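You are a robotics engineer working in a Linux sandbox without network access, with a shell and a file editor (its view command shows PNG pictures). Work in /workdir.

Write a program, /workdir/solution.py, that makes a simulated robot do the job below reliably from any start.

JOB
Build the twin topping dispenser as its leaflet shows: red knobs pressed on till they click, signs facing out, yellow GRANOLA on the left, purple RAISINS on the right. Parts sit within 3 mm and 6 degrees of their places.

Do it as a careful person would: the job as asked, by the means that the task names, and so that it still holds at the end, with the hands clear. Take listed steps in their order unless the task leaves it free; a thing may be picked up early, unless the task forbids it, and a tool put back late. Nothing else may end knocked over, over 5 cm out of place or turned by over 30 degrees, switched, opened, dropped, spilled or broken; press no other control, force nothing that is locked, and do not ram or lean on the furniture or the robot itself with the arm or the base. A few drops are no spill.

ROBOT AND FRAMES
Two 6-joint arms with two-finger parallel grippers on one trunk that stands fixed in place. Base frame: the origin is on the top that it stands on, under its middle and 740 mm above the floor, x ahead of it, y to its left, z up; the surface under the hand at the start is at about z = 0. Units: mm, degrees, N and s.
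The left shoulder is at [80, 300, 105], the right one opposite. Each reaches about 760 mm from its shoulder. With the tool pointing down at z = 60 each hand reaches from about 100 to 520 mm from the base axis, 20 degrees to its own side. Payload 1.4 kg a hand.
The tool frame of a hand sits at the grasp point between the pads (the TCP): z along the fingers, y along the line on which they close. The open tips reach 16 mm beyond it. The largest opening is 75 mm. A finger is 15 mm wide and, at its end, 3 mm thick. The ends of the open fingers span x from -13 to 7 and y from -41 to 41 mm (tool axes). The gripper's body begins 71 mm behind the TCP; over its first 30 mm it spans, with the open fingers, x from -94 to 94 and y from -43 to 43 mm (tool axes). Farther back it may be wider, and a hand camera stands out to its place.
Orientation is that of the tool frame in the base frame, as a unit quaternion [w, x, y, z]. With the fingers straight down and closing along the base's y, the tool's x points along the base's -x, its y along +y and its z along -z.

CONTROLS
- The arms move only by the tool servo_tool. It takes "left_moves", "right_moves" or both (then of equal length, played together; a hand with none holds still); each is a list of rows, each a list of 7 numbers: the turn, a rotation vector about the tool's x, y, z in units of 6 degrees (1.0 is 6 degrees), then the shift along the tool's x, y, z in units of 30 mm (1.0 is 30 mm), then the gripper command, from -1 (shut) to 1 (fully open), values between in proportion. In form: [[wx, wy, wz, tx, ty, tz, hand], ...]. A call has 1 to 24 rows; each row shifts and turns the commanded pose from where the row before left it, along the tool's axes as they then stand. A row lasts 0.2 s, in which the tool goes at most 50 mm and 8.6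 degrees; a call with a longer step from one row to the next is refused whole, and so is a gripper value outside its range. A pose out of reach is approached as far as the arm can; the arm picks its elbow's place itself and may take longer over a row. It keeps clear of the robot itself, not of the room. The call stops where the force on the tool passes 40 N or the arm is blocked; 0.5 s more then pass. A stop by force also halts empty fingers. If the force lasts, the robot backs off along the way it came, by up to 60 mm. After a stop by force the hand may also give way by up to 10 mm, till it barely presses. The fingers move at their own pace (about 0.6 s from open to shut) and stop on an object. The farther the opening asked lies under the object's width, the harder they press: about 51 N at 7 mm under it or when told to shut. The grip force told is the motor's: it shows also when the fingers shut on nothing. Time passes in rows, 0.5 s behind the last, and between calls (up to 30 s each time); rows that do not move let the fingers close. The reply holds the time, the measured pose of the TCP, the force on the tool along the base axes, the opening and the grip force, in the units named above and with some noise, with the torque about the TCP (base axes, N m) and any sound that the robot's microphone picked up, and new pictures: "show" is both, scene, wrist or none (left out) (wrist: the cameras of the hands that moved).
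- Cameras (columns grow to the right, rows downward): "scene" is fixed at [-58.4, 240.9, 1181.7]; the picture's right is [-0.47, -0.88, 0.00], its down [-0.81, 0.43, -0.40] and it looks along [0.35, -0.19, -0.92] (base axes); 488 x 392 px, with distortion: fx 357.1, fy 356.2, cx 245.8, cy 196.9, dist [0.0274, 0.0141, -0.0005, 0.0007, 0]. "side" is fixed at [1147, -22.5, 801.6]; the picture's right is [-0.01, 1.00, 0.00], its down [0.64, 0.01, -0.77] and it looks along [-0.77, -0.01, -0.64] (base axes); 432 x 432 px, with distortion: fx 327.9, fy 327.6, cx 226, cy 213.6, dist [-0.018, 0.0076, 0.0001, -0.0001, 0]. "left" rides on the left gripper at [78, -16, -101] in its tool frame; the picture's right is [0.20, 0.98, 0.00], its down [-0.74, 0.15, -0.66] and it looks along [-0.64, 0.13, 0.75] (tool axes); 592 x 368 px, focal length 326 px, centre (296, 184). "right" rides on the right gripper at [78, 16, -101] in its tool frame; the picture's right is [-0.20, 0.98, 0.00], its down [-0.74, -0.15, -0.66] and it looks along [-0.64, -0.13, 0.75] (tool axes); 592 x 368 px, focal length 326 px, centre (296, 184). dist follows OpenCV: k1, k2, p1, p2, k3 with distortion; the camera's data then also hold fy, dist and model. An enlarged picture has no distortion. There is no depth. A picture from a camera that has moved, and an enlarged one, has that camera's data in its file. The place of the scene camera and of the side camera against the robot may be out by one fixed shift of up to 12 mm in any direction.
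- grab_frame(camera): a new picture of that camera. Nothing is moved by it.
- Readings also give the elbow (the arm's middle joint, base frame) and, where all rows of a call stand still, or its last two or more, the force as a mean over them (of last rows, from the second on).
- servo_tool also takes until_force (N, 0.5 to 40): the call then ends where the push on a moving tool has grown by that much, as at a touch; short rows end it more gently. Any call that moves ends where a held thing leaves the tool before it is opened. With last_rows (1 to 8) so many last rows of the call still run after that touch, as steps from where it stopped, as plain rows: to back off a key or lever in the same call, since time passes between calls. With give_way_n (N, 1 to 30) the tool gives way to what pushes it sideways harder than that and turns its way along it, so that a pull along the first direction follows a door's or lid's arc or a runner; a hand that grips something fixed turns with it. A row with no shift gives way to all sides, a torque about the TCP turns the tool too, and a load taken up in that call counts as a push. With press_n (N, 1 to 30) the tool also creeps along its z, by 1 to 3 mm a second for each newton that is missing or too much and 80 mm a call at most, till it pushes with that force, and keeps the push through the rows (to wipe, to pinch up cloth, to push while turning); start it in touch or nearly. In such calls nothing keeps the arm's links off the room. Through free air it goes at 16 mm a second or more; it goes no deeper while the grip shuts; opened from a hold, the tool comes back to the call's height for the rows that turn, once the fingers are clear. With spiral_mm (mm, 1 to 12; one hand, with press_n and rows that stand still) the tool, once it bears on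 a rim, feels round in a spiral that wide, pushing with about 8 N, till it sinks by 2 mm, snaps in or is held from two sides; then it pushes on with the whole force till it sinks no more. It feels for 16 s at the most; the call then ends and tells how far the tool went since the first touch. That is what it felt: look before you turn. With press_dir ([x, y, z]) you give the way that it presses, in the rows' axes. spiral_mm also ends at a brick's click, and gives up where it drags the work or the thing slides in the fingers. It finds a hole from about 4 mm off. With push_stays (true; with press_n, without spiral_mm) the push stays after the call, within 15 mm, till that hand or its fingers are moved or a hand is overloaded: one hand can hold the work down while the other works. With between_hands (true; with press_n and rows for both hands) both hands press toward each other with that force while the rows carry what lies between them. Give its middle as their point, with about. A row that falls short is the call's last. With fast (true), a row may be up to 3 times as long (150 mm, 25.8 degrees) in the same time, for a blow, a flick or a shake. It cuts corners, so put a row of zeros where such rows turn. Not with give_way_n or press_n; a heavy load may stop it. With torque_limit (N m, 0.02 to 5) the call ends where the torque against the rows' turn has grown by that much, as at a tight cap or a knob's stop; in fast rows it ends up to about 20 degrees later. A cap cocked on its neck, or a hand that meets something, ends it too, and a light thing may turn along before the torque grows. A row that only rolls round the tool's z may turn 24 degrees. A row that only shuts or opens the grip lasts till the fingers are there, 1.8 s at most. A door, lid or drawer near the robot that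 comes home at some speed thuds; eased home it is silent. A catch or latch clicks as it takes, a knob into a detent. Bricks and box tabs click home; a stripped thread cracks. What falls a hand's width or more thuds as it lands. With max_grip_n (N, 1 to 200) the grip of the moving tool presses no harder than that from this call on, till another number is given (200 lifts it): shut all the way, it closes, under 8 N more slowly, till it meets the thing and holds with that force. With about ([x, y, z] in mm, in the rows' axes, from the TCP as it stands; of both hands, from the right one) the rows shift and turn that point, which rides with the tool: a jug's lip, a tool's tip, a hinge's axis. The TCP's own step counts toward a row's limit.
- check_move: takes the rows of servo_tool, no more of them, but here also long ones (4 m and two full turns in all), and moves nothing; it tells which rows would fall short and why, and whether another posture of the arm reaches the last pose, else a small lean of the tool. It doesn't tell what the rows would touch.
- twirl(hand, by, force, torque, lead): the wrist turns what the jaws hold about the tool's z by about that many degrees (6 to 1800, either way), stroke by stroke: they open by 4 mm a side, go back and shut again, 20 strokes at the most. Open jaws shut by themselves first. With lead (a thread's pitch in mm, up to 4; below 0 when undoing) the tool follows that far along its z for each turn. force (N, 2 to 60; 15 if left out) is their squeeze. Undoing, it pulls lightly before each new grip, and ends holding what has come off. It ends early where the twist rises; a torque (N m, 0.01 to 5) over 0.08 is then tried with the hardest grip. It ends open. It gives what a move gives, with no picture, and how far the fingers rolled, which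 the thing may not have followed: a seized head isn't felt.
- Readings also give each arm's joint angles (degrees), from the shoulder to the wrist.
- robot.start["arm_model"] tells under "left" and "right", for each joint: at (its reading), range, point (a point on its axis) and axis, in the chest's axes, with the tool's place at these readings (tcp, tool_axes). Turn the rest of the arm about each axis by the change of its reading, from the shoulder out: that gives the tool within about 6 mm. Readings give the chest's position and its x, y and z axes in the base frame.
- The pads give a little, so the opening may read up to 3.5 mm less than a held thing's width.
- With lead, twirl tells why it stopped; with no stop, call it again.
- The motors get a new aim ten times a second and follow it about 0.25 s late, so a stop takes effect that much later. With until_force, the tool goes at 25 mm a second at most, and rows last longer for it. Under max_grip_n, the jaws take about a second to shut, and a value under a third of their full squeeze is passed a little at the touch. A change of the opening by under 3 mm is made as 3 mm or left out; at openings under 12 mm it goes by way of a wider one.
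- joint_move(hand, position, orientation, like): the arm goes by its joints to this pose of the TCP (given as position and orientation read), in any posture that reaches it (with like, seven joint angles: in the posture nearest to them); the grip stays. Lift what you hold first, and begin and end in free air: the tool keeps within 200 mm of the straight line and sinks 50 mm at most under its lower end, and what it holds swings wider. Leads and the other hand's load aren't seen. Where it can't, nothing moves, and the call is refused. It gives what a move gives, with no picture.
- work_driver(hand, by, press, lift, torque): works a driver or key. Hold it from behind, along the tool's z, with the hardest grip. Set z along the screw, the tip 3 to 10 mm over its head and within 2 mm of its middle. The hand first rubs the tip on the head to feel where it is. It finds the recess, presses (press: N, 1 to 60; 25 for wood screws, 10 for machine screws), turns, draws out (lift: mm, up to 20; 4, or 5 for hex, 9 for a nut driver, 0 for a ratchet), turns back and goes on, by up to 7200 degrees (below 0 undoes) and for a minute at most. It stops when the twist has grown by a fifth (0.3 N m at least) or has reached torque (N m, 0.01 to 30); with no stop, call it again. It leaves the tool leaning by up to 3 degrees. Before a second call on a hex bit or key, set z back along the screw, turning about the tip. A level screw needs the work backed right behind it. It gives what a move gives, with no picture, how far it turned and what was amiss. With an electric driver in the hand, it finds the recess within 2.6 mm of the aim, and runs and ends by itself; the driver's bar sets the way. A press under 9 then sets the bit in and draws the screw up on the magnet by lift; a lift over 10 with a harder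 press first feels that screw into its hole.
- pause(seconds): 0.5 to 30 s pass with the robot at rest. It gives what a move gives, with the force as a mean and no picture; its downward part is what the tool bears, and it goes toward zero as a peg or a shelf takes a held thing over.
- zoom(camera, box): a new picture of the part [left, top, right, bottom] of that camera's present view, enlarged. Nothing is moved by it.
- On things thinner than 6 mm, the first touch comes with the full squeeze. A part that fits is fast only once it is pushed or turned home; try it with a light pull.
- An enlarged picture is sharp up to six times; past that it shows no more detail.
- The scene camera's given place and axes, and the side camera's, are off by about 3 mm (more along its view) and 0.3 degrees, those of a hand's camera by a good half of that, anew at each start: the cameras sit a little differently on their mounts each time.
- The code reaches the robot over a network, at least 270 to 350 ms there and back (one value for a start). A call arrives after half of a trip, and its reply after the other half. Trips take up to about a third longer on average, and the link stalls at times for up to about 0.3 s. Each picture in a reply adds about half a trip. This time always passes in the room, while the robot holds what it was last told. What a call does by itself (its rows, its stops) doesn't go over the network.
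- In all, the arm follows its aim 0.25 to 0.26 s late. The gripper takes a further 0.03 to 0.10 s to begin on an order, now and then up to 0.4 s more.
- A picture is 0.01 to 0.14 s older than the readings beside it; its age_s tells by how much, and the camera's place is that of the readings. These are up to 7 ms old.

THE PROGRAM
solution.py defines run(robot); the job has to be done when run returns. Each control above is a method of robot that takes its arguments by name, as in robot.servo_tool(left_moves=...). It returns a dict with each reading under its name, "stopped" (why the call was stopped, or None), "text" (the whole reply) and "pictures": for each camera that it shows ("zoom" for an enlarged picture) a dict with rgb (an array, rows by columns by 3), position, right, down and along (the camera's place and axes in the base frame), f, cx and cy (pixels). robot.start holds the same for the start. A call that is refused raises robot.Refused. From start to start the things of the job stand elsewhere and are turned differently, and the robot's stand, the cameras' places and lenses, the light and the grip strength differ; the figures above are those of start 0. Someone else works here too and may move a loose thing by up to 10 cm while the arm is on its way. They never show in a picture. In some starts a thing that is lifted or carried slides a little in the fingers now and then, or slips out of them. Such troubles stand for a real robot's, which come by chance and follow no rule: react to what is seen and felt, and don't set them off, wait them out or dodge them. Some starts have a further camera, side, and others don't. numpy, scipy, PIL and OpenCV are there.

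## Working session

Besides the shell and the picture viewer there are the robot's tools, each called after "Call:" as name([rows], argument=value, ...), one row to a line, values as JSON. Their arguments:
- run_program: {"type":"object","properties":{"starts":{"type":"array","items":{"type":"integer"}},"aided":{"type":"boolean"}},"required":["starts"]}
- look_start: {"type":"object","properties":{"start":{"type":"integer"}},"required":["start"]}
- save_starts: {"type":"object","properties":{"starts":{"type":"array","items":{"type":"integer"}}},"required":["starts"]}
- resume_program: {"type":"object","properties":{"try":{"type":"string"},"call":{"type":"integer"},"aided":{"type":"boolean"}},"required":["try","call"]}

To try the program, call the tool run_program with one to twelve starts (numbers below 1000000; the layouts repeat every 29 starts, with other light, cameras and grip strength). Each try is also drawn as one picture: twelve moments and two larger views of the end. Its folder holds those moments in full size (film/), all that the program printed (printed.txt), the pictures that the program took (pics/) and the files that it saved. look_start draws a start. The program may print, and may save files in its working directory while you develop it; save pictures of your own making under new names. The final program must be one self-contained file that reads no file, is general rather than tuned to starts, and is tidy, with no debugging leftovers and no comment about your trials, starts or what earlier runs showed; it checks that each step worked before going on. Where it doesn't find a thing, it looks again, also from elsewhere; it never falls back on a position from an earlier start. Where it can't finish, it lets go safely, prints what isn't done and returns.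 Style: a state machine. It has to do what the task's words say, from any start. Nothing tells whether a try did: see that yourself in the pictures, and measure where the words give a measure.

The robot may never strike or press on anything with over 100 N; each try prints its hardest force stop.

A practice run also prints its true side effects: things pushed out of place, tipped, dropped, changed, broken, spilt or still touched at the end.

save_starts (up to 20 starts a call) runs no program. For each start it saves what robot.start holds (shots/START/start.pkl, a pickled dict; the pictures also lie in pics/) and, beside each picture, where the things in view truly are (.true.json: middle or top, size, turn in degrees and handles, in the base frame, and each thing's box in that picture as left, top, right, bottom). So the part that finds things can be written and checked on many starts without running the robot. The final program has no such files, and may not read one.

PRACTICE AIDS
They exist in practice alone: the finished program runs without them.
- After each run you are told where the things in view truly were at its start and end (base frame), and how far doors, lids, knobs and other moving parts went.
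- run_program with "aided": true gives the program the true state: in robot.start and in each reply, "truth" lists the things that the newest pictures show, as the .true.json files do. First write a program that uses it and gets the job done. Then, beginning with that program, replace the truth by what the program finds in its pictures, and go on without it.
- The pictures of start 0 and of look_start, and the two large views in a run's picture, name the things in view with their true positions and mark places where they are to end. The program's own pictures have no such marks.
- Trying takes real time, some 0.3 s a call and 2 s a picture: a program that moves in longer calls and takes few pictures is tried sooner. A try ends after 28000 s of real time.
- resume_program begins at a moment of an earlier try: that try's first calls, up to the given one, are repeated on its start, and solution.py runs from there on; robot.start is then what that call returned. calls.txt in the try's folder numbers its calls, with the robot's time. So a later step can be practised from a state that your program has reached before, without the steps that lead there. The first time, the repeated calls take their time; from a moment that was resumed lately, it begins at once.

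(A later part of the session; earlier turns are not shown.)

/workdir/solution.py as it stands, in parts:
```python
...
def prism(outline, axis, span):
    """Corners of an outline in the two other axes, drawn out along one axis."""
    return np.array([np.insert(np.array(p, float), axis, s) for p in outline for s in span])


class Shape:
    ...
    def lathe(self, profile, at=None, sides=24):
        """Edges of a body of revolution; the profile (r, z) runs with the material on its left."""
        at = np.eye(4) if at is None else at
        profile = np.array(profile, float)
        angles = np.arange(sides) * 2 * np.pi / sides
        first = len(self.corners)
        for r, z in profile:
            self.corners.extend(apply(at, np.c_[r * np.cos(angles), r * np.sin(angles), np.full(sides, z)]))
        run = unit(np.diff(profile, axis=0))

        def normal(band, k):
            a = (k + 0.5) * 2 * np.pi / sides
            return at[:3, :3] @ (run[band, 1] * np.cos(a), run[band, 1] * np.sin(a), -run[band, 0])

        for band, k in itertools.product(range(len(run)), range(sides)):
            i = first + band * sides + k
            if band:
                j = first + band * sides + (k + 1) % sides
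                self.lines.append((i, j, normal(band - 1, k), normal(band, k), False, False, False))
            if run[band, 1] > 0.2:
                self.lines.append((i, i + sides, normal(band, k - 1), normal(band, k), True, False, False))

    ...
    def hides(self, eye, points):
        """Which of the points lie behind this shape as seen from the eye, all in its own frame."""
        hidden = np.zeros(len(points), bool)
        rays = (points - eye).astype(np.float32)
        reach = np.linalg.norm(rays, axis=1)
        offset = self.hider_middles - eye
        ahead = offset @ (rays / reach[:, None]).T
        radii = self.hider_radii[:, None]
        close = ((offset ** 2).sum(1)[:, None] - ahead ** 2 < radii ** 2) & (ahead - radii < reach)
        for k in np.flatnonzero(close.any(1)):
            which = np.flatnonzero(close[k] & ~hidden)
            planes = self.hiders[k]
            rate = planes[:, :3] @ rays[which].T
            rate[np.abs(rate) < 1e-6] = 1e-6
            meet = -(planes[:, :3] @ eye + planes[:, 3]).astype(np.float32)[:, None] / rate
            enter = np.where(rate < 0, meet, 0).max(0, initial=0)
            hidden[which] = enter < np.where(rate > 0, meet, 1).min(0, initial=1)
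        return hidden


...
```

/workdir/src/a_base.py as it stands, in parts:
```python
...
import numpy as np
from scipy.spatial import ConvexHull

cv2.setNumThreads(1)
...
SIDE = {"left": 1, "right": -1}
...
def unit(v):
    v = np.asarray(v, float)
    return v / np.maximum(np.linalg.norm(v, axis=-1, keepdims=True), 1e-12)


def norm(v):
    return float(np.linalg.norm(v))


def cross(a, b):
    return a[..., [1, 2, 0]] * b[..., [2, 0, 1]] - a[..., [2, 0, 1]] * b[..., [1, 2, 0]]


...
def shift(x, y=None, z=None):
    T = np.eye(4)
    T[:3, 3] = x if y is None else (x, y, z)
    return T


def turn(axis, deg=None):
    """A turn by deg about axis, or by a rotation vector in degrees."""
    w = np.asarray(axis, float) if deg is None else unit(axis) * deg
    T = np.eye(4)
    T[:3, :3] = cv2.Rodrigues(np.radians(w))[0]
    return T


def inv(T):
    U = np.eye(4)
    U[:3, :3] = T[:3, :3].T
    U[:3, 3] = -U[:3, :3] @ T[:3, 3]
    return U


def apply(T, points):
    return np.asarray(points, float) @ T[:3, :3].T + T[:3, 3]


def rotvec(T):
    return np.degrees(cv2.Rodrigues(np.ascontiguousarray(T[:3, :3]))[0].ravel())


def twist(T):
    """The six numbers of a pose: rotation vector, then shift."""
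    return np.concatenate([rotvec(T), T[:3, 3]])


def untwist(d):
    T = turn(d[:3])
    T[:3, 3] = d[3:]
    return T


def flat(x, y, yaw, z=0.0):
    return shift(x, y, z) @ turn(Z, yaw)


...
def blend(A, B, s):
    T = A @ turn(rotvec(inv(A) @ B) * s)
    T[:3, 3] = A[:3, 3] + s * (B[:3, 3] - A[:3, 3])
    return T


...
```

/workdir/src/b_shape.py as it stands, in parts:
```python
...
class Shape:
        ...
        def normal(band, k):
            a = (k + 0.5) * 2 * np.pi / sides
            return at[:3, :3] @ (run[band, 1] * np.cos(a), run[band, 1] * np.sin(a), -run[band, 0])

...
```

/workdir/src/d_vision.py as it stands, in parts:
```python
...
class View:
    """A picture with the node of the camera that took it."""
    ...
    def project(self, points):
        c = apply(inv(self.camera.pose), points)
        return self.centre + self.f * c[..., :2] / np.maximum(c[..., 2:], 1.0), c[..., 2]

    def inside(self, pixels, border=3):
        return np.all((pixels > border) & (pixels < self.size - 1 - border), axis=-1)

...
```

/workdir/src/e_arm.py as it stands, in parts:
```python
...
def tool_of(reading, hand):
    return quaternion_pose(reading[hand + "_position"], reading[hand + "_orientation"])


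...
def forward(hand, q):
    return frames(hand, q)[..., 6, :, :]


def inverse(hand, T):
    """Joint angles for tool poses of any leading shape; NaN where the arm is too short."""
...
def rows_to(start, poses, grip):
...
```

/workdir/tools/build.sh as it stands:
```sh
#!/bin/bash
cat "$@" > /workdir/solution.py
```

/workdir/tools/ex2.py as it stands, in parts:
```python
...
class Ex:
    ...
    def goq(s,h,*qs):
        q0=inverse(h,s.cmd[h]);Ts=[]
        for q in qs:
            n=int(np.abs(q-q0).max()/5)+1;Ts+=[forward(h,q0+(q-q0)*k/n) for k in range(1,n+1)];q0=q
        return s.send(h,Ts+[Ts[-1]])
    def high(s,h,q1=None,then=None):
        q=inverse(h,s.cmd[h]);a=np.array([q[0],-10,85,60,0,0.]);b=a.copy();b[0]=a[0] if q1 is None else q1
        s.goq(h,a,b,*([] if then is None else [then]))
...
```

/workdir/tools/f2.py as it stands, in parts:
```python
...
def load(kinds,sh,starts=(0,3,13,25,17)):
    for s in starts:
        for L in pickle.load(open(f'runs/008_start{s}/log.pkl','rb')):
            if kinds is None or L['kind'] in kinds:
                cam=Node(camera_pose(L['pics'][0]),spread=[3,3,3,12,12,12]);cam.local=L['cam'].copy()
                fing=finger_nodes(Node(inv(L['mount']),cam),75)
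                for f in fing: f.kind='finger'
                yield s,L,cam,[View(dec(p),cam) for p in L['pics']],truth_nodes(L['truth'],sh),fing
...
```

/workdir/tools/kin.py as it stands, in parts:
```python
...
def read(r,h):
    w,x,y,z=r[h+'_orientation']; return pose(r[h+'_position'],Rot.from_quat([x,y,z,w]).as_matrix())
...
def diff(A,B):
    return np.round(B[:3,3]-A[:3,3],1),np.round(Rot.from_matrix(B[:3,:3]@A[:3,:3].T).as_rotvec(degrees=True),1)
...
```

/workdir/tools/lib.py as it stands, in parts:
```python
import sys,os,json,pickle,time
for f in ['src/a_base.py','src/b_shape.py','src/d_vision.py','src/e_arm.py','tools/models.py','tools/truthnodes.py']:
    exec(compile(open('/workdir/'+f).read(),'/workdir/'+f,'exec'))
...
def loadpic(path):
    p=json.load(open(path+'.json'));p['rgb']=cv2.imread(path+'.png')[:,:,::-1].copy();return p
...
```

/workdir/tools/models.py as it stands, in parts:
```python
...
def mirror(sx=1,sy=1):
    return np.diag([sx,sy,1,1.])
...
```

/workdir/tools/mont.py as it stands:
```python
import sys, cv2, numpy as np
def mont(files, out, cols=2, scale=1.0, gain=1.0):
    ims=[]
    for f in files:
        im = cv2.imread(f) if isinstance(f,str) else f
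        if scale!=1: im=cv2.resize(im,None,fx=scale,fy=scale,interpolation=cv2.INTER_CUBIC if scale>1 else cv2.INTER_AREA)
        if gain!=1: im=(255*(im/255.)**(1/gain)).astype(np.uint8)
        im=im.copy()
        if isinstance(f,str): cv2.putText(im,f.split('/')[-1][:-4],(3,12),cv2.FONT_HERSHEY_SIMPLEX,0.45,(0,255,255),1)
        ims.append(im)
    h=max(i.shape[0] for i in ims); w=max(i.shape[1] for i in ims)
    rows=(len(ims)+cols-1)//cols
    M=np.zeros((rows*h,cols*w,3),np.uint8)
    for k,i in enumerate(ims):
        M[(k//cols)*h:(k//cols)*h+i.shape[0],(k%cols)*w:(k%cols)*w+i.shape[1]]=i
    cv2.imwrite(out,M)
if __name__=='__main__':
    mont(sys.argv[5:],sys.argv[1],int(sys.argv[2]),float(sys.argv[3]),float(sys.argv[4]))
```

View /workdir/v/a.png

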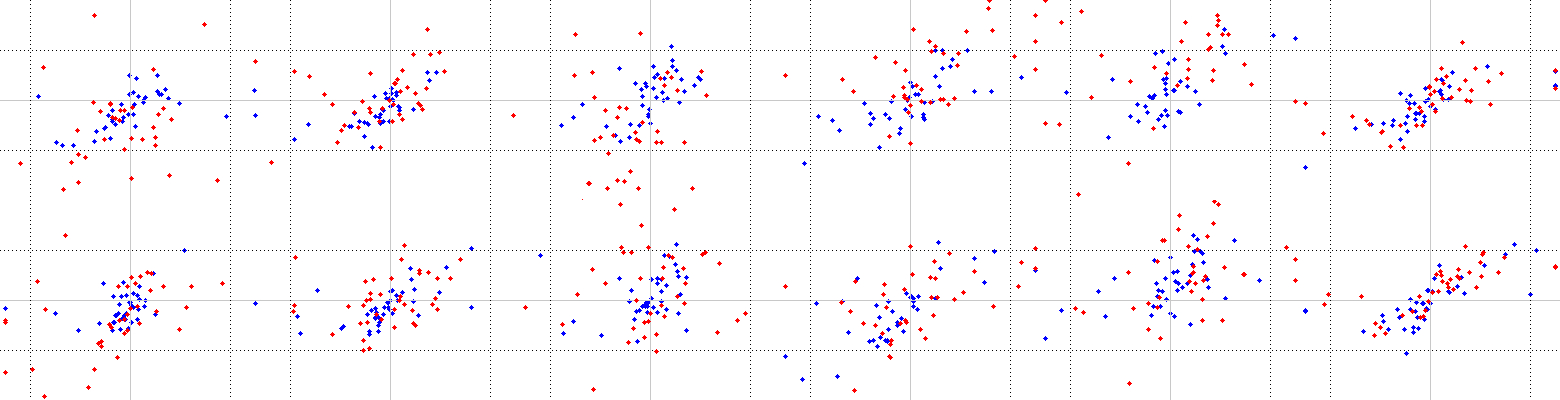

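```bash
cd /workdir; cat > /tmp/g.py <<'E'
exec(open('/workdir/tools/lib.py').read())
L=pickle.load(open(f'runs/009_start0/log.pkl','rb'))
h='left';P=None
for l in L[:24]:
    C=forward(h,l[h][0]);R=forward(h,l[h][3])
    if P is not None: print('step',np.r_[rotvec(C@inv(P)),C[:3,3]-P[:3,3]].round(1),'err',np.r_[rotvec(C@inv(R)),C[:3,3]-R[:3,3]].round(1),(l[h][0]-l[h][3]).round(2),(l[h][1]-l[h][3]).round(1))
    P=C
E
python /tmp/g.py
cat > tools/e6.py <<'E'
def run(robot):
    e=Ex(robot);rng=np.random.default_rng(1);log=[]
    for h in SIDE: e.high(h,0)
    base={h:shift(380,SIDE[h]*260,260)@turn(Y,145) for h in SIDE}
    for h in SIDE: e.goq(h,inverse(h,base[h]))
    for mode in range(4):
      for k in range(8):
        goal={h:shift(rng.normal(size=3)*10)@base[h]@turn(rng.normal(size=3)*3) for h in SIDE}
        off={h:np.zeros(6) for h in SIDE};errs=[]
        for it in range(6):
            rows={}
            for h in SIDE:
                T=goal[h]@untwist(off[h]);ps=[blend(e.cmd[h],T,s) for s in ((.33,.66,1) if it==0 else (1,))]
                if mode==2: ps+=[T]*4
                if mode==3:
                    q=inverse(h,T);ps+=[forward(h,q+a*np.array([.5,.5,.6,.8,.8,.8])) for a in (1.2,-1,.8,-.6,.4,-.2,0)]
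                rows[h+'_moves']=rows_to(e.cmd[h],ps,1);e.cmd[h]=T
            r=robot.servo_tool(**rows)
            er={h:twist(inv(tool_of(r,h))@goal[h]) for h in SIDE};errs.append([er[h] for h in SIDE])
            for h in SIDE: off[h]+=er[h]*(1,.6,.8,.8)[mode]
        log.append((mode,errs))
    pickle.dump(log,open('log.pkl','wb'))
E
tools/build.sh src/{a_base,b_shape,d_vision,e_arm}.py tools/{ex2,e6}.py
```

```text
step [-0.5  0.1  0.1 -1.  -1.3 -0.5] err [-0.2 -0.1  0.2  0.4 -0.5 -0.3] [-0.05 -0.07  0.2  -0.26  0.01 -0.29] [-0.   0.1 -0.1  0.  -0.  -0. ]
step [ 0.4  0.   1.3 -1.1  2.8  0.1] err [ 0.3 -0.2  0.4 -0.5  0.7 -0.3] [-0.16 -0.32  0.44 -0.32  0.6  -0.16] [ 0.  -0.1  0.2 -0.1 -0.1  0.1]
step [-1.3 -2.4 -1.  -3.3 -4.3 13.5] err [-0.1 -0.6  0.1  0.2 -1.2  2.2] [-0.28 -0.33  0.09 -0.41  0.21 -0.28] [-0.  -0.1  0.1 -0.1  0.  -0.1]
step [ 0.1 -0.2  0.3  0.4  1.2  0.2] err [-0.2 -0.7 -0.1  0.4 -0.6  2.3] [ 0.04 -0.31  0.09 -0.46 -0.25 -0.11] [-0.  -0.  -0.   0.  -0.1 -0.1]
step [ 0.6 -0.6 -0.6  3.3 -0.1  0.1] err [ 0.3 -0.6 -0.2  1.3 -0.3  0.4] [-0.18 -0.22  0.43 -0.76  0.21  0.23] [ 0.  -0.   0.  -0.1 -0.   0. ]
step [-0.4  0.1 -0.1 -0.5 -1.4 -0.5] err [ 0.1 -0.3 -0.3  0.4 -1.4  0.3] [-0.3  -0.19  0.29 -0.41  0.08  0.09] [ 0.  -0.  -0.  -0.1 -0.   0. ]
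step [ -2.9   1.5  -2.5  -6.8 -10.2  -1.9] err [-0.3  0.1 -0.3 -0.9 -1.3  0.2] [-0.03 -0.08 -0.03  0.17 -0.39 -0.03] [ 0.  -0.  -0.   0.   0.1 -0. ]
step [ 0.3 -0.4  0.5  1.6  2.2  1.3] err [ 0.2 -0.3  0.2  0.5  0.1  1.2] [-0.19 -0.07 -0.06 -0.19  0.43 -0.1 ] [-0.1 -0.1  0.2 -0.1  0.1  0. ]
step [-0.6  0.3  0.2 -1.9 -1.  -0.6] err [-0.2 -0.1  0.1 -0.8  0.4  0.4] [ 0.17 -0.26  0.2  -0.1  -0.16 -0.09] [ 0.1  0.   0.  -0.  -0.1 -0. ]
step [-0.4  0.3  0.1  0.3 -1.5 -0.5] err [-0.  -0.   0.  -0.1 -1.   0.1] [-0.23 -0.03  0.01 -0.01  0.16 -0.18] [-0.   0.   0.  -0.   0.1  0. ]
step [ 0.1 -0.   0.   0.5  0.3  0.1] err [-0.1  0.1  0.1  0.2 -0.6  0.1] [-0.14  0.1  -0.12  0.06  0.13 -0.2 ] [-0.   0.1 -0.1  0.1 -0.1  0. ]
step [ 0.3 -0.8  0.   1.2 -1.2  5. ] err [ 0.  -0.3  0.3  0.3 -0.5  2.2] [-0.24 -0.01 -0.35  0.02  0.38 -0.32] [-0.   0.  -0.  -0.   0.1 -0.1]
step [-0.7  0.1  0.7 -0.1 -0.8 -0. ] err [ 0.1 -0.2  0.4  0.1  0.2  1.2] [-0.16 -0.02 -0.19  0.02  0.48 -0.31] [-0.1  0.  -0.  -0.   0.2 -0.1]
step [-0.3  0.8 -0.8  5.6 -3.5 -6.6] err [-0.1  0.1  0.1  1.4  0.5 -0.8] [ 0.17  0.32 -0.12 -0.05 -0.13 -0.03] [-0.   0.  -0.   0.1 -0.1  0.1]
step [ 0.1  0.3 -0.7 -0.  -1.8 -1.4] err [-0.1 -0.  -0.1  0.6 -0.1 -0.1] [ 0.04  0.1  -0.05 -0.06 -0.16  0.08] [-0.1  0.  -0.1  0.1  0.1 -0. ]
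step [-0.3 -0.3 -0.3  0.5 -2.9  0.4] err [ 0.1 -0.3  0.1  0.8 -0.8  0.1] [-0.3  -0.09  0.21 -0.4   0.39 -0.17] [-0.  -0.   0.  -0.1  0.1 -0. ]
step [-0.8 -0.5  0.6  1.   0.3  2.2] err [ 0.  -0.4  0.3  0.7  0.5  0.9] [-0.03 -0.17  0.16 -0.41  0.28 -0.22] [ 0.  -0.1  0.1 -0.1  0.   0.1]
step [-0.3  0.   0.1 -0.2 -0.3  0.7] err [-0.3 -0.4  0.4  0.4 -0.2  1.7] [-0.06 -0.14 -0.06 -0.22  0.19 -0.54] [ 0.  -0.   0.1 -0.1 -0.   0. ]
step [ 0.1 -0.2  0.1  0.2  1.5  0.5] err [-0.  -0.5  0.1  0.5  0.2  2.1] [ 0.01 -0.17 -0.07 -0.29  0.1  -0.09] [ 0.   0.  -0.   0.  -0.1  0. ]
step [-1.8 -3.   0.6 10.5 -8.  14.5] err [ 0.  -0.5 -0.1  1.5 -1.5  0.2] [-0.3  -0.16  0.44 -0.8   0.17 -0.11] [ 0.1 -0.  -0.  -0.  -0.2  0.1]
step [-0.3  0.   0.7 -0.7  2.5  0.8] err [-0.  -0.1  0.3  0.   0.   0.3] [-0.1  -0.13  0.14 -0.18  0.29 -0.3 ] [-0.1 -0.1  0.1 -0.1  0.2 -0. ]
step [ 0.4 -3.1 -2.1 -0.9 -1.7 16.8] err [ 0.2 -0.9 -0.4  0.3  0.1  3.9] [ 0.04 -0.26 -0.21 -0.37 -0.17  0.45] [-0.1 -0.1  0.1 -0.1  0.1 -0.1]
step [-0.6 -1.8 -1.5 -0.8 -5.7  8.1] err [ 0.1 -0.6 -0.2 -0.2 -1.   2.6] [-0.22 -0.28 -0.02 -0.33  0.08  0.06] [-0.1 -0.  -0.  -0.1  0.1 -0. ]
```

Call:
run_program(starts=[0,13])

```text
start 0: the program ran to its end; ended at 329 s after 196 calls; force stops 0; side effects: none; picture: runs/010_start0/film.png
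truly, at the start (base frame, mm): dispenser stand middle [334.0, 2.0, 54.0], turned -93.0 degrees; catch pan middle [353.0, 309.0, 11.0], turned -80.0 degrees; black chute middle [279.0, 196.0, 19.0], turned -69.0 degrees; wheel housing middle [104.0, 75.0, 20.0], turned 23.0 degrees; paddle wheel middle [492.0, 72.0, 21.0], turned -90.0 degrees; clear hopper middle [575.0, 398.0, 53.0], turned -156.0 degrees; granola sign middle [458.0, -7.0, 22.0], turned -102.0 degrees; hopper cover middle [485.0, 195.0, 16.0], turned -90.0 degrees; catch pan middle [406.0, -384.0, 11.0], turned -153.0 degrees; black chute middle [239.0, -218.0, 19.0], turned 164.0 degrees; wheel housing middle [323.0, -189.0, 20.0], turned 87.0 degrees; paddle wheel middle [480.0, -104.0, 21.0], turned -87.0 degrees; clear hopper middle [620.0, -384.0, 53.0], turned 120.0 degrees; raisins sign middle [509.0, -19.0, 22.0], turned -102.0 degrees; hopper cover middle [485.0, -215.0, 16.0], turned -90.0 degrees; red knob middle [138.0, 177.0, 15.0], turned 55.0 degrees
truly, at the end (base frame, mm): dispenser stand middle [334.0, 2.0, 54.0], turned -93.0 degrees; catch pan middle [353.0, 309.0, 11.0], turned -80.0 degrees; black chute middle [279.0, 196.0, 19.0], turned -69.0 degrees; wheel housing middle [104.0, 75.0, 20.0], turned 23.0 degrees; paddle wheel middle [492.0, 72.0, 21.0], turned -90.0 degrees; clear hopper middle [575.0, 398.0, 53.0], turned -156.0 degrees; granola sign middle [458.0, -7.0, 22.0], turned -102.0 degrees; hopper cover middle [485.0, 195.0, 16.0], turned -90.0 degrees; catch pan middle [406.0, -384.0, 11.0], turned -153.0 degrees; black chute middle [239.0, -218.0, 19.0], turned 164.0 degrees; wheel housing middle [323.0, -189.0, 20.0], turned 87.0 degrees; paddle wheel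 middle [480.0, -104.0, 21.0], turned -87.0 degrees; clear hopper middle [620.0, -384.0, 53.0], turned 120.0 degrees; raisins sign middle [509.0, -19.0, 22.0], turned -102.0 degrees; hopper cover middle [485.0, -215.0, 16.0], turned -90.0 degrees; red knob middle [138.0, 177.0, 15.0], turned 55.0 degrees

start 13: the program ran to its end; ended at 322 s after 196 calls; force stops 0; side effects: none; picture: runs/010_start13/film.png
truly, at the start (base frame, mm): dispenser stand middle [322.0, 51.0, 54.0], turned -88.0 degrees; catch pan middle [153.0, 439.0, 11.0], turned -88.0 degrees; black chute middle [350.0, 290.0, 19.0], turned 20.0 degrees; wheel housing middle [502.0, 277.0, 20.0], turned -152.0 degrees; paddle wheel middle [485.0, 190.0, 21.0], turned -90.0 degrees; clear hopper middle [568.0, 402.0, 53.0], turned -54.0 degrees; granola sign middle [471.0, 111.0, 22.0], turned -87.0 degrees; hopper cover middle [349.0, 416.0, 16.0], turned -98.0 degrees; catch pan middle [128.0, -138.0, 11.0], turned 47.0 degrees; black chute middle [149.0, 189.0, 19.0], turned 165.0 degrees; wheel housing middle [324.0, -169.0, 20.0], turned 52.0 degrees; paddle wheel middle [497.0, 1.0, 21.0], turned -99.0 degrees; clear hopper middle [492.0, -285.0, 53.0], turned 1.0 degrees; raisins sign middle [523.0, 114.0, 22.0], turned -87.0 degrees; hopper cover middle [494.0, -132.0, 16.0], turned -94.0 degrees; red knob middle [248.0, 317.0, 15.0], turned 56.0 degrees
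truly, at the end (base frame, mm): dispenser stand middle [322.0, 51.0, 54.0], turned -88.0 degrees; catch pan middle [153.0, 439.0, 11.0], turned -88.0 degrees; black chute middle [350.0, 290.0, 19.0], turned 20.0 degrees; wheel housing middle [502.0, 277.0, 20.0], turned -152.0 degrees; paddle wheel middle [485.0, 190.0, 21.0], turned -90.0 degrees; clear hopper middle [568.0, 402.0, 53.0], turned -54.0 degrees; granola sign middle [471.0, 111.0, 22.0], turned -87.0 degrees; hopper cover middle [349.0, 416.0, 16.0], turned -98.0 degrees; catch pan middle [128.0, -138.0, 11.0], turned 47.0 degrees; black chute middle [149.0, 189.0, 19.0], turned 165.0 degrees; wheel housing middle [324.0, -169.0, 20.0], turned 52.0 degrees; paddle wheel middle [497.0, 1.0, 21.0], turned -99.0 degrees; clear hopper middle [492.0, -285.0, 53.0], turned 1.0 degrees; raisins sign middle [523.0, 114.0, 22.0], turned -87.0 degrees; hopper cover middle [494.0, -132.0, 16.0], turned -94.0 degrees; red knob middle [248.0, 317.0, 15.0], turned 56.0 degrees
```

```bash
cd /workdir; python - <<'E'
import pickle,numpy as np
np.set_printoptions(precision=2,suppress=True)
for s in (0,13):
    L=pickle.load(open(f'runs/010_start{s}/log.pkl','rb'))
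    for m in range(4):
        E=np.array([e for k,e in L if k==m])
        print(s,m,'pos',np.sqrt((E[...,3:]**2).sum(-1).mean((0,2))),'rot',np.sqrt((E[...,:3]**2).sum(-1).mean((0,2))),'mean0',E[:,0].mean((0,1)))
E
```

```text
0 0 pos [1.79 1.1  1.14 1.21 0.92 0.93] rot [0.49 0.32 0.36 0.28 0.27 0.23] mean0 [-0.06 -0.13  0.05 -0.48 -0.06 -0.71]
0 1 pos [1.67 0.98 0.78 0.94 1.2  1.23] rot [0.57 0.34 0.23 0.25 0.3  0.29] mean0 [-0.07 -0.17  0.2  -0.2   0.04 -0.45]
0 2 pos [1.91 1.1  0.78 1.1  0.85 0.75] rot [0.54 0.27 0.26 0.27 0.26 0.28] mean0 [-0.02 -0.02 -0.04  0.45 -0.02 -0.49]
0 3 pos [1.25 1.19 1.31 1.27 1.15 1.45] rot [0.27 0.21 0.28 0.3  0.27 0.3 ] mean0 [-0.1  -0.06  0.13 -0.18  0.05  0.04]
13 0 pos [1.49 1.16 1.09 1.04 1.03 0.93] rot [0.46 0.31 0.28 0.28 0.25 0.29] mean0 [-0.05  0.02  0.03 -0.43 -0.02 -0.57]
13 1 pos [1.3  0.93 0.83 0.7  0.65 0.86] rot [0.39 0.29 0.24 0.27 0.27 0.29] mean0 [-0.04 -0.05  0.16 -0.16 -0.18 -0.43]
13 2 pos [1.62 0.79 0.8  1.02 0.85 0.7 ] rot [0.43 0.26 0.25 0.26 0.28 0.29] mean0 [ 0.07  0.05  0.07  0.28  0.3  -0.56]
13 3 pos [1.9  1.5  1.55 1.37 1.5  1.55] rot [0.27 0.27 0.25 0.26 0.26 0.3 ] mean0 [-0.03  0.07  0.1  -0.23  0.39 -0.08]
```

```bash
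cd /workdir
cat > /tmp/g.py <<'E'
exec(open('/workdir/tools/lib.py').read())
from scipy.optimize import least_squares
TR=pickle.load(open('tools/truth.pkl','rb'))
obs={9:([(237,579),(397,571),(385,674),(250,678)],(0,518),[(80,192),(183,128),(231,215),(145,294)],(0,0)),12:([(1478,555),(1620,645),(1563,720),(1447,648)],(1172,518),[(1472,72),(1600,165),(1545,255),(1429,178)],(1172,0))}
for s,(a,oa,b,ob) in obs.items():
    va,vb=View(loadpic(f'shots/{s}/pics/000_scene')),View(loadpic(f'shots/{s}/pics/000_side'))
    a=(np.array(a)-oa)/1.2;b=(np.array(b)-ob)/1.2
    def P(x): return apply(flat(*x[:3]),[(-x[3],x[4],x[5]),(x[3],x[4],x[5]),(x[3],0,0),(-x[3],0,0)])
    r=least_squares(lambda x:np.r_[(va.project(P(x))[0]-a).ravel(),(vb.project(P(x))[0]-b).ravel()],[550,0,-90,200,100,250]);print(s,r.x,abs(r.fun).max(),[t['centre'] for t in TR[s] if 'sign' in t['name']])
def tri(l):
    vs=[View(loadpic(f'shots/{s}/pics/000_{c}')) for s,c,_ in l]
    r=least_squares(lambda x:np.concatenate([v.project(x)[0]-np.array(u[2])/1.2 for v,u in zip(vs,l)]),[0,0,200.]);print(r.x,abs(r.fun).max())
tri([(9,'scene',(222,870-518)),(9,'side',(350,405)),(17,'side',(860-586,207)),(17,'scene',(890-586,895-518)),(12,'side',(1316-1172,347))])
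tri([(9,'scene',(152,955-518)),(9,'side',(500,90)),(12,'scene',(1268-1172,980-518))])
for s in range(29):
    p=loadpic(f'shots/{s}/pics/000_scene');q=loadpic(f'shots/{s}/pics/000_side');print(s,np.round(p['position']).astype(int),round(p['f']),np.round(q['position']).astype(int),round(q['f']),end=' | ' if s%2==0 else '\n')
E
python /tmp/g.py; python tools/mont.py v/a.png 4 0.9 1.3 runs/003_start0/pics/00{1,2,3,4,5,6,7,8}_zoom.png
```

```text
9 [ 546.3  -326.72  -92.99  210.06  156.83  257.93] 3.266853854155684 [[426.0, -292.0, 22.0], [478.0, -295.0, 22.0]]
12 [558.69  59.22 -87.56 207.56 145.92 262.99] 8.0787354729257 [[410.0, 77.0, 22.0], [461.0, 82.0, 22.0]]
[-1.23 -1.66 25.37] 7.94996834594059
[-118.64    3.67  657.67] 13.37390240903511
0 [ -58  241 1182] 357 [1147  -22  802] 328 | 1 [ 306 -390 1271] 254 [ -266 -1034   721] 381
2 [  61 -290 1111] 368 [-144  346  786] 354 | 3 [ -18 -132 1110] 496 [ -61 -762 1171] 576
4 [ -62 -109 1512] 518 [-262  827  854] 584 | 5 [ 506   88 1205] 329 [-121  655 1297] 584
6 [ -73 -212 1161] 436 [-425  638 1090] 584 | 7 [-206  185 1485] 434 [-464  705 1112] 538
8 [  23  -51 1164] 368 [1154 -466 1175] 501 | 9 [ -53 -197 1231] 360 [-99 542 825] 388
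10 [  89 -130 1155] 379 [-328  652 1059] 571 | 11 [ 181   41 1107] 375 [-341  641 1551] 584
12 [ 202  -48 1172] 325 [-185 -646 1220] 498 | 13 [ -57   82 1080] 433 [1039  -81  714] 354
14 [ -75  120 1131] 414 [ 729 -180  971] 369 | 15 [ 100  172 1161] 392 [1407 1013 1133] 584
16 [ -46 -196 1147] 389 [1136   73  761] 312 | 17 [ 108   -9 1149] 417 [997  -9 830] 338
18 [  22 -224 1112] 368 [1098  -72  740] 351 | 19 [  20  -67 1262] 354 [ 1124 -1348  1303] 584
20 [ 474  314 1493] 472 [ -268 -1169  1220] 584 | 21 [ 454  102 1227] 298 [-230 -522 1317] 503
22 [  62 -198 1089] 387 [1104  125  731] 351 | 23 [  -6 -142 1165] 420 [1113 -524 1197] 565
24 [ -99   -2 1112] 413 [ 714  869 1206] 543 | 25 [ -82  -17 1114] 511 [1160  684  966] 504
26 [ 455  -22 1166] 354 [-279  470  803] 370 | 27 [-214  -17 1442] 518 [1050 -774 1077] 577
28 [ 442    3 1134] 313 [-148  522 1192] 528 | 
```

View /workdir/v/a.png

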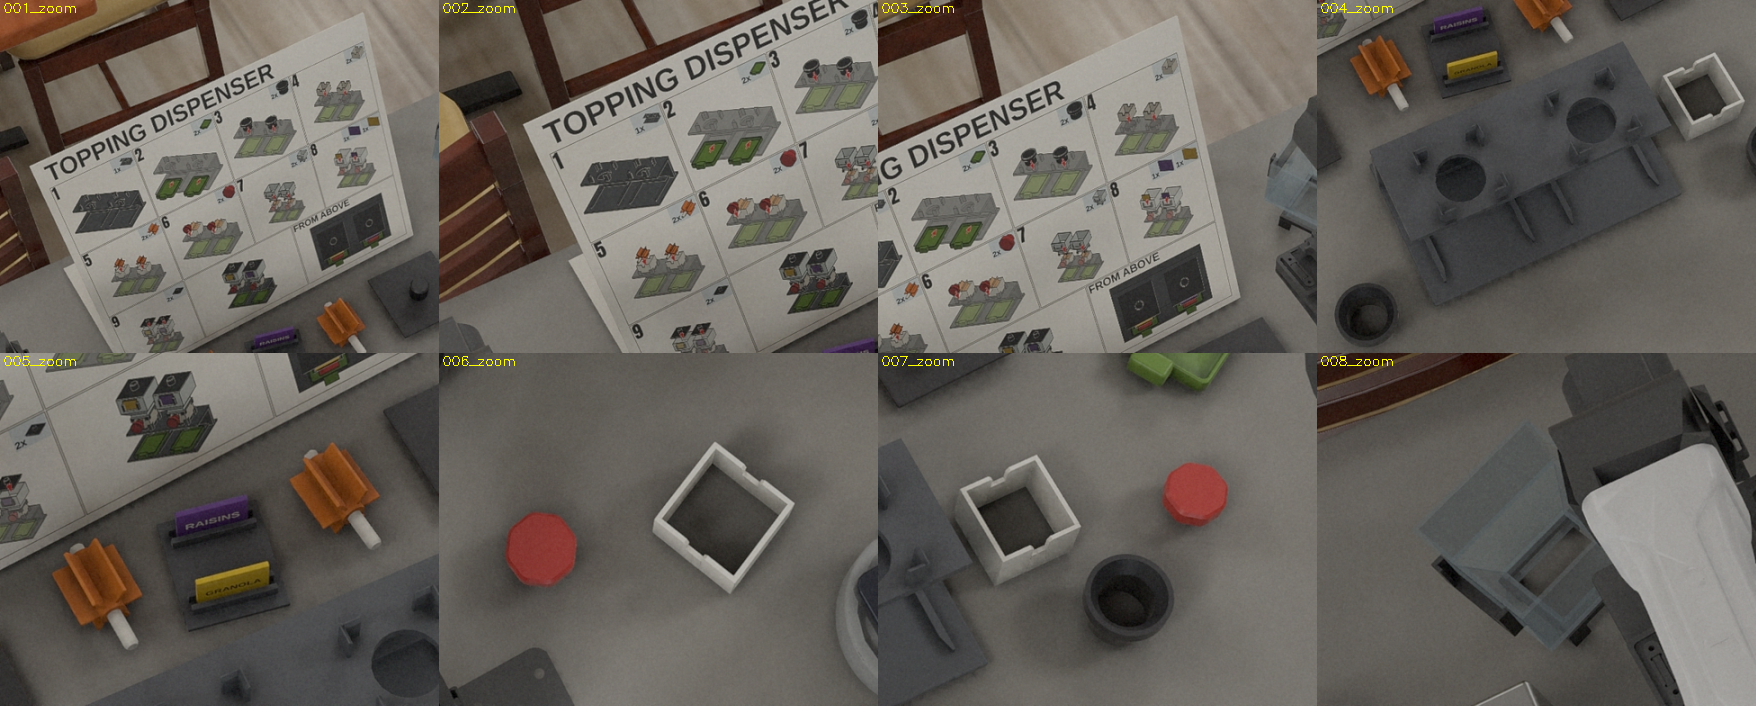

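```bash
cd /workdir; mkdir -p old; cp -r src old/src1; cp -r tools old/tools1
python - <<'E'
s=open('src/a_base.py').read()
s=s.replace("from scipy.spatial import ConvexHull\n","from scipy import ndimage\nfrom scipy.spatial import ConvexHull\n")
s=s.replace('''def flat(x''','''def mirror(x=1, y=1):
    return np.diag([x, y, 1.0, 1.0])


def turns(axis, count):
    return np.array([turn(axis, 360 * k / count) for k in range(count)])


def moved(T, step):
    """Poses shifted by a step along the base axes."""
    T = np.array(T)
    T[..., :3, 3] += step
    return T


def flat(x''')
open('src/a_base.py','w').write(s)
E
cat > src/b_shape.py <<'E'

# ---------------------------------------------------------------- shapes

EDGE_STEP = 2.0
FIELD_BORDER = 54.0


def box_corners(x, y, z):
    return np.array(list(itertools.product(x, y, z)), float)


def prism(outline, axis, span):
    """Corners of an outline in the two other axes, drawn out along one axis."""
    return np.array([np.insert(np.array(p, float), axis, s) for p in outline for s in span])


def spread_out(points, count):
    """So many of the points, each as far as can be from those before."""
    chosen = [int(np.argmax(np.linalg.norm(points - points.mean(0), axis=1)))]
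    distance = np.full(len(points), np.inf)
    while len(chosen) < count:
        distance = np.minimum(distance, np.linalg.norm(points - points[chosen[-1]], axis=1))
        chosen.append(int(np.argmax(distance)))
    return points[chosen]


class Shape:
    """A rigid thing made of convex pieces. It knows its edges, what it hides and how far away it is."""

    def __init__(self, tint=None):
        self.tint = tint
        self.corners, self.lines, self.pieces, self.inner = [], [], [], []

    def piece(self, corners, at=None, clear=False, edges=True, tinted=True):
        corners = corners if at is None else apply(at, corners)
        hull = ConvexHull(corners)
        planes = hull.equations
        self.pieces.append((np.unique(planes.round(5), axis=0), not clear, corners))
        if tinted:
            mix = np.random.default_rng(len(self.pieces)).dirichlet([0.3] * len(corners), int(hull.area / 40) + 1)
            self.inner.extend(mix @ corners)
        first = len(self.corners)
        self.corners.extend(corners)
        for face, others in enumerate(hull.neighbors if edges else []):
            for k, other in enumerate(others):
                n1, n2 = planes[face, :3], planes[other, :3]
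                if face < other and n1 @ n2 < 0.9999:
                    i, j = np.delete(hull.simplices[face], k) + first
                    self.lines.append((i, j, n1, n2, n1 @ n2 > 0.94, clear, True))

    def box(self, x, y, z, **how):
        self.piece(box_corners(x, y, z), **how)

    def lathe(self, profile, at=None, sides=24):
        """Edges of a body of revolution; the profile (r, z) runs with the material on its left."""
        at = np.eye(4) if at is None else at
        profile = np.array(profile, float)
        angles = np.arange(sides) * 2 * np.pi / sides
        first = len(self.corners)
        for r, z in profile:
            self.corners.extend(apply(at, np.c_[r * np.cos(angles), r * np.sin(angles), np.full(sides, z)]))
        run = unit(np.diff(profile, axis=0))

        def normal(band, k):
            a = (k + 0.5) * 2 * np.pi / sides
            return at[:3, :3] @ (run[band, 1] * np.cos(a), run[band, 1] * np.sin(a), -run[band, 0])

        for band, k in itertools.product(range(len(run)), range(sides)):
            i = first + band * sides + k
            if band:
                j = first + band * sides + (k + 1) % sides
                self.lines.append((i, j, normal(band - 1, k), normal(band, k), False, False, False))
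            if run[band, 1] > 0.2:
                self.lines.append((i, i + sides, normal(band, k - 1), normal(band, k), True, False, False))

    def rod(self, radius, span, at=None, tinted=True):
        """The body of a round piece whose edges come from lathe."""
        outline = (radius - 0.1) * turns(Z, 16)[:, :2, 0]
        self.piece(prism(outline, 2, span), at, edges=False, tinted=tinted)

    def ring(self, profile, sides=12):
        """The body of a hollow round piece with a convex profile (r, z)."""
        stave = np.array([apply(turn(Z, a), (r, 0, z)) for r, z in profile for a in (0, 360 / sides)])
        for at in turns(Z, sides):
            self.piece(stave, at, edges=False)

    def finish(self):
        V = np.array(self.corners)
        self.lower, self.upper = V.min(0), V.max(0)
        self.middle, self.radius = (self.lower + self.upper) / 2, norm(self.upper - self.lower) / 2
        self.hull = V[ConvexHull(V).vertices]
        self.inner = np.random.default_rng(0).permutation(np.array(self.inner))[:40]
        opaque = [p for p in self.pieces if p[1]]
        self.hiders = [p[0].astype(np.float32) for p in opaque]
        self.hider_middles = np.array([(p[2].max(0) + p[2].min(0)) / 2 for p in opaque])
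        self.hider_radii = np.array([norm(np.ptp(p[2], axis=0)) / 2 for p in opaque])
        self.sample_edges(V)
        self.skin = spread_out(self.points, int(20 + 0.7 * self.radius))
        self.sample_distances()
        return self

    def sample_edges(self, V):
        """Put points along the edges, leaving out those that are seams or lie inside."""
        i, j, n1, n2, smooth, clear, hulled = (np.array(c) for c in zip(*self.lines))
        length = np.linalg.norm(V[i] - V[j], axis=1)
        count = np.where(length < 1.2, 0, np.maximum(1, length // EDGE_STEP)).astype(int)
        line = np.repeat(np.arange(len(i)), count)
        along = (np.concatenate([np.arange(c) for c in count]) + 0.5) / count[line]
        points = V[i[line]] + along[:, None] * (V[j] - V[i])[line]
        run, out = unit(V[j] - V[i])[line], unit(n1 + n2)[line]
        angles = np.radians(np.arange(3, 360, 10))[:, None, None]
        ring = points + 0.12 * (np.cos(angles) * out + np.sin(angles) * cross(run, out))
        filled = np.zeros(ring.shape[:2], bool)
        for planes, _, corners in self.pieces:
            near = np.all((points > corners.min(0) - 0.2) & (points < corners.max(0) + 0.2), axis=1)
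            filled[:, near] |= (ring[:, near] @ planes[:, :3].T + planes[:, 3]).max(-1) < 1e-4
        share = filled.mean(0)
        keep = ~hulled[line] | (np.abs(share - 0.5) > 0.04) & (share < 0.9) | smooth[line] & (share < 0.55)
        hollow = hulled[line] & (share > 0.55)
        free = -(filled * 1.0 - 0.5)[:, :, None] * (ring - points)
        out = np.where(hollow[:, None], unit(free.sum(0)), out)
        self.points, self.run, self.out, self.hollow = points[keep], run[keep], out[keep], hollow[keep]
        self.line, self.along = line[keep], along[keep]
        self.n1, self.n2, self.smooth, self.clear = (a[self.line] for a in (n1, n2, smooth, clear))
        self.rank = (np.arange(len(self.line)) * 0.618034) % 1

    def sample_distances(self):
        """A grid of distances: from the pieces' faces close by, from the nearest filled cell farther off."""
        self.cell = float(np.clip(self.radius / 45, 2.0, 7.0))
        self.origin = self.lower - FIELD_BORDER
        size = ((self.upper + FIELD_BORDER - self.origin) / self.cell).astype(int) + 2
        near = np.full(size, 99, np.float32)
        for planes, _, corners in self.pieces:
            low, high = (((c - self.origin) / self.cell).astype(int) for c in (corners.min(0), corners.max(0)))
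            part = tuple(slice(a - 3, b + 5) for a, b in zip(low, high))
            grid = np.moveaxis(np.mgrid[part], 0, -1) * self.cell + self.origin
            near[part] = np.minimum(near[part], (grid @ planes[:, :3].T + planes[:, 3]).max(-1))
        far = ndimage.distance_transform_edt(near > 0.5 * self.cell).astype(np.float32) * self.cell
        self.field = np.where(near < 2 * self.cell, np.where(far > near + self.cell, far - 0.5 * self.cell, near), far)

    def distance(self, points):
        """How far points in the shape's own frame are from it, up to FIELD_BORDER."""
        cells = np.moveaxis((points - self.origin) / self.cell, -1, 0)
        return ndimage.map_coordinates(self.field, cells, order=1, mode="nearest")

    def hides(self, eye, points):
        """Which of the points lie behind this shape as seen from the eye, all in its own frame."""
        hidden = np.zeros(len(points), bool)
        rays = (points - eye).astype(np.float32)
        reach = np.linalg.norm(rays, axis=1)
        offset = self.hider_middles - eye
        ahead = offset @ (rays / reach[:, None]).T
        radii = self.hider_radii[:, None]
        close = ((offset ** 2).sum(1)[:, None] - ahead ** 2 < radii ** 2) & (ahead - radii < reach)
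        for k in np.flatnonzero(close.any(1)):
            which = np.flatnonzero(close[k] & ~hidden)
            planes = self.hiders[k]
            rate = planes[:, :3] @ rays[which].T
            rate[np.abs(rate) < 1e-6] = 1e-6
            meet = -(planes[:, :3] @ eye + planes[:, 3]).astype(np.float32)[:, None] / rate
            enter = np.where(rate < 0, meet, 0).max(0, initial=0)
            hidden[which] = enter < np.where(rate > 0, meet, 1).min(0, initial=1)
        return hidden

E
cat > src/c_models.py <<'E'

# ---------------------------------------------------------------- the things of the job
# In its own frame each stands as in the finished dispenser, with the front toward -y.

STATIONS = (-66.0, 66.0)
ALONG_Y = turn(X, 90)
BOTH_SIDES = (mirror(1), mirror(-1))


def corner_plates(shape, foot, tip, bevel, **how):
    """Eight bevelled plates that take the corners of a housing between them."""
    outline = [(30, foot), (32.5, foot), (32.5, tip), (32.2, tip), (30, bevel)]
    at = how.pop("at", np.eye(4))
    for quarter, side in itertools.product(turns(Z, 4), BOTH_SIDES):
        shape.piece(prism(outline, 1, (18.8, 32.5)), at @ quarter @ side, **how)


def stand_shape():
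    s = Shape("dark")
    s.box((-130, 130), (-78, 78), (0, 9))
    s.box((-130, 130), (52, 60), (9, 77))
    s.box((-130, 130), (-36, 60), (77, 85))
    for x in STATIONS:
        at = shift(x, 0, 0)
        s.lathe([(24, 85), (23.15, 85), (23.15, 77)], at)
        s.box((-41.7, 41.7), (41.5, 47), (9, 15), at=at)
        for side in BOTH_SIDES:
            s.piece(prism([(41.7, 50), (46.7, 50), (46.7, -62), (45.7, -62), (41.7, -50.5)], 2, (9, 15)), at @ side)
        corner_plates(s, 85, 108, 104.8, at=at)
    return s.finish()


def pan_shape():
    s = Shape("green")
    s.box((-37.6, 37.6), (-52, 52), (0, 2.4))
    for half in turns(Z, 2):
        s.box((37.6, 40), (-50.4, 50.4), (0, 15.5), at=half)
        s.box((-36, 36), (52, 54.4), (0, 15.5), at=half)
        for side in BOTH_SIDES:
            corner = [(40, 50.4), (38.8, 53.2), (36, 54.4), (36, 52), (37.6, 50.4)]
            s.piece(prism(corner, 2, (0, 15.5)), half @ side, edges=False)
    s.box((-13.6, 13.6), (-70.3, -54.4), (2, 21))
    return s.finish()


def chute_shape():
    s = Shape("dark")
    s.lathe([(18.5, 0), (21.7, 0), (21.7, 27.6), (28.5, 27.6), (28.5, 38), (25.2, 38), (18.5, 27.5), (18.5, 0)])
    s.ring([(19.3, 0), (21.6, 0), (21.6, 27.6), (19.3, 27.6)])
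    s.ring([(19.3, 27.6), (28.4, 27.6), (28.4, 38), (26.2, 38)])
    return s.finish()


def housing_shape():
    s = Shape("white")
    for half in turns(Z, 2):
        s.box((26, 29), (-29, 29), (0, 40), at=half)
        s.box((-5.5, 5.5), (26, 29), (0, 27.2), at=half)
        for side in BOTH_SIDES:
            s.piece(prism([(26, 0), (26, 40), (7.3, 40), (5.5, 36.8), (5.5, 0)], 1, (26, 29)), half @ side)
    return s.finish()


def wheel_shape():
    s = Shape("orange")
    s.lathe([(0, -31.5), (3.8, -31.5), (5, -30), (5, -24.6), (8.9, -24.6), (8.9, 24.6), (5, 24.6), (5, 51),
             (3.8, 52.5), (0, 52.5)], ALONG_Y)
    s.rod(8.9, (-24.6, 24.6), ALONG_Y)
    s.rod(5, (-30, 51), ALONG_Y, tinted=False)
    for sixth in turns(Y, 6):
        s.box((8.5, 22.9), (-22, 22), (-1, 1), at=sixth)
    return s.finish()


def knob_shape():
    s = Shape("red")
    s.lathe([(0, 0), (11.7, 0), (11.7, 16), (20.4, 16), (20.4, 27.3), (19, 29), (0, 29)])
    s.rod(11.7, (0, 16))
    s.rod(20.2, (16, 27.3))
    s.rod(18.8, (27.3, 29))
    return s.finish()


def hopper_shape():
    s = Shape("clear")
    funnel = np.array([(a - d, b * (a - d), z) for a, z in ((29, 27.7), (48, 49.5)) for d in (0, 2.5) for b in (-1, 1)])
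    for quarter in turns(Z, 4):
        s.box((45.5, 48), (-48, 45.5), (49.5, 106), at=quarter, clear=True)
        s.piece(funnel, quarter, clear=True)
        s.box((26.5, 29), (-29, 26.5), (15, 27.7), at=quarter, clear=True, tinted=False)
        s.box((26, 32.5), (-32.5, 26), (12, 15), at=quarter, tinted=False)
    corner_plates(s, 12, 0, 3, tinted=False)
    s.box((-30, 30), (-55.8, -48), (61, 64), tinted=False)
    for side in BOTH_SIDES:
        s.box((26.7, 30), (-54, -48), (64, 92.3), at=side, tinted=False)
        s.box((21.6, 30), (-55.8, -54), (64, 92.3), at=side, tinted=False)
    return s.finish()


def sign_shape(tint):
    s = Shape(tint)
    s.box((-25, 25), (-2, 2), (0, 36))
    return s.finish()


def cover_shape():
    s = Shape("dark")
    s.box((-48, 48), (-48, 48), (7, 10.2))
    s.box((-42.7, 42.7), (-42.7, 42.7), (0, 7))
    s.lathe([(12.7, 10.2), (11.7, 10.2), (11.7, 29), (10.4, 31), (0, 31)])
    s.rod(11.7, (10.2, 29))
    return s.finish()


def rack_shape():
    s = Shape("dark")
    s.box((-34.5, 34.5), (-42, 42), (0, 3.6))
    for y, side in itertools.product((-26, 26), (1, -1)):
        rail = [(2.5, 3.6), (6.7, 3.6), (6.7, 13.2), (3.8, 13.2), (2.5, 11.3)]
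        s.piece(prism(rail, 0, (-28.8, 28.8)), shift(0, y, 0) @ mirror(1, side))
    return s.finish()


def leaflet_shape():
    s = Shape("white")
    s.box((-210, 210), (0, 2), (0, 297), at=turn(X, -30))
    s.piece(prism([(8, 0), (210, 0), (130, 205)], 0, (-140, 140)), edges=False, tinted=False)
    return s.finish()


def finger_shape():
    """A finger, somewhat enlarged, as it hides things from the hand's camera."""
    s = Shape()
    tip = [(x, y, 17.5) for x in (-11, 8.5) for y in (-1, 5)]
    s.piece(np.array(tip + [(x, y, -60) for x in (-84, 11) for y in (-1, 25)], float))
    s.box((-100, 12), (-40, 26), (-72, -57))
    return s.finish()

E
```

```text
(no output)
```

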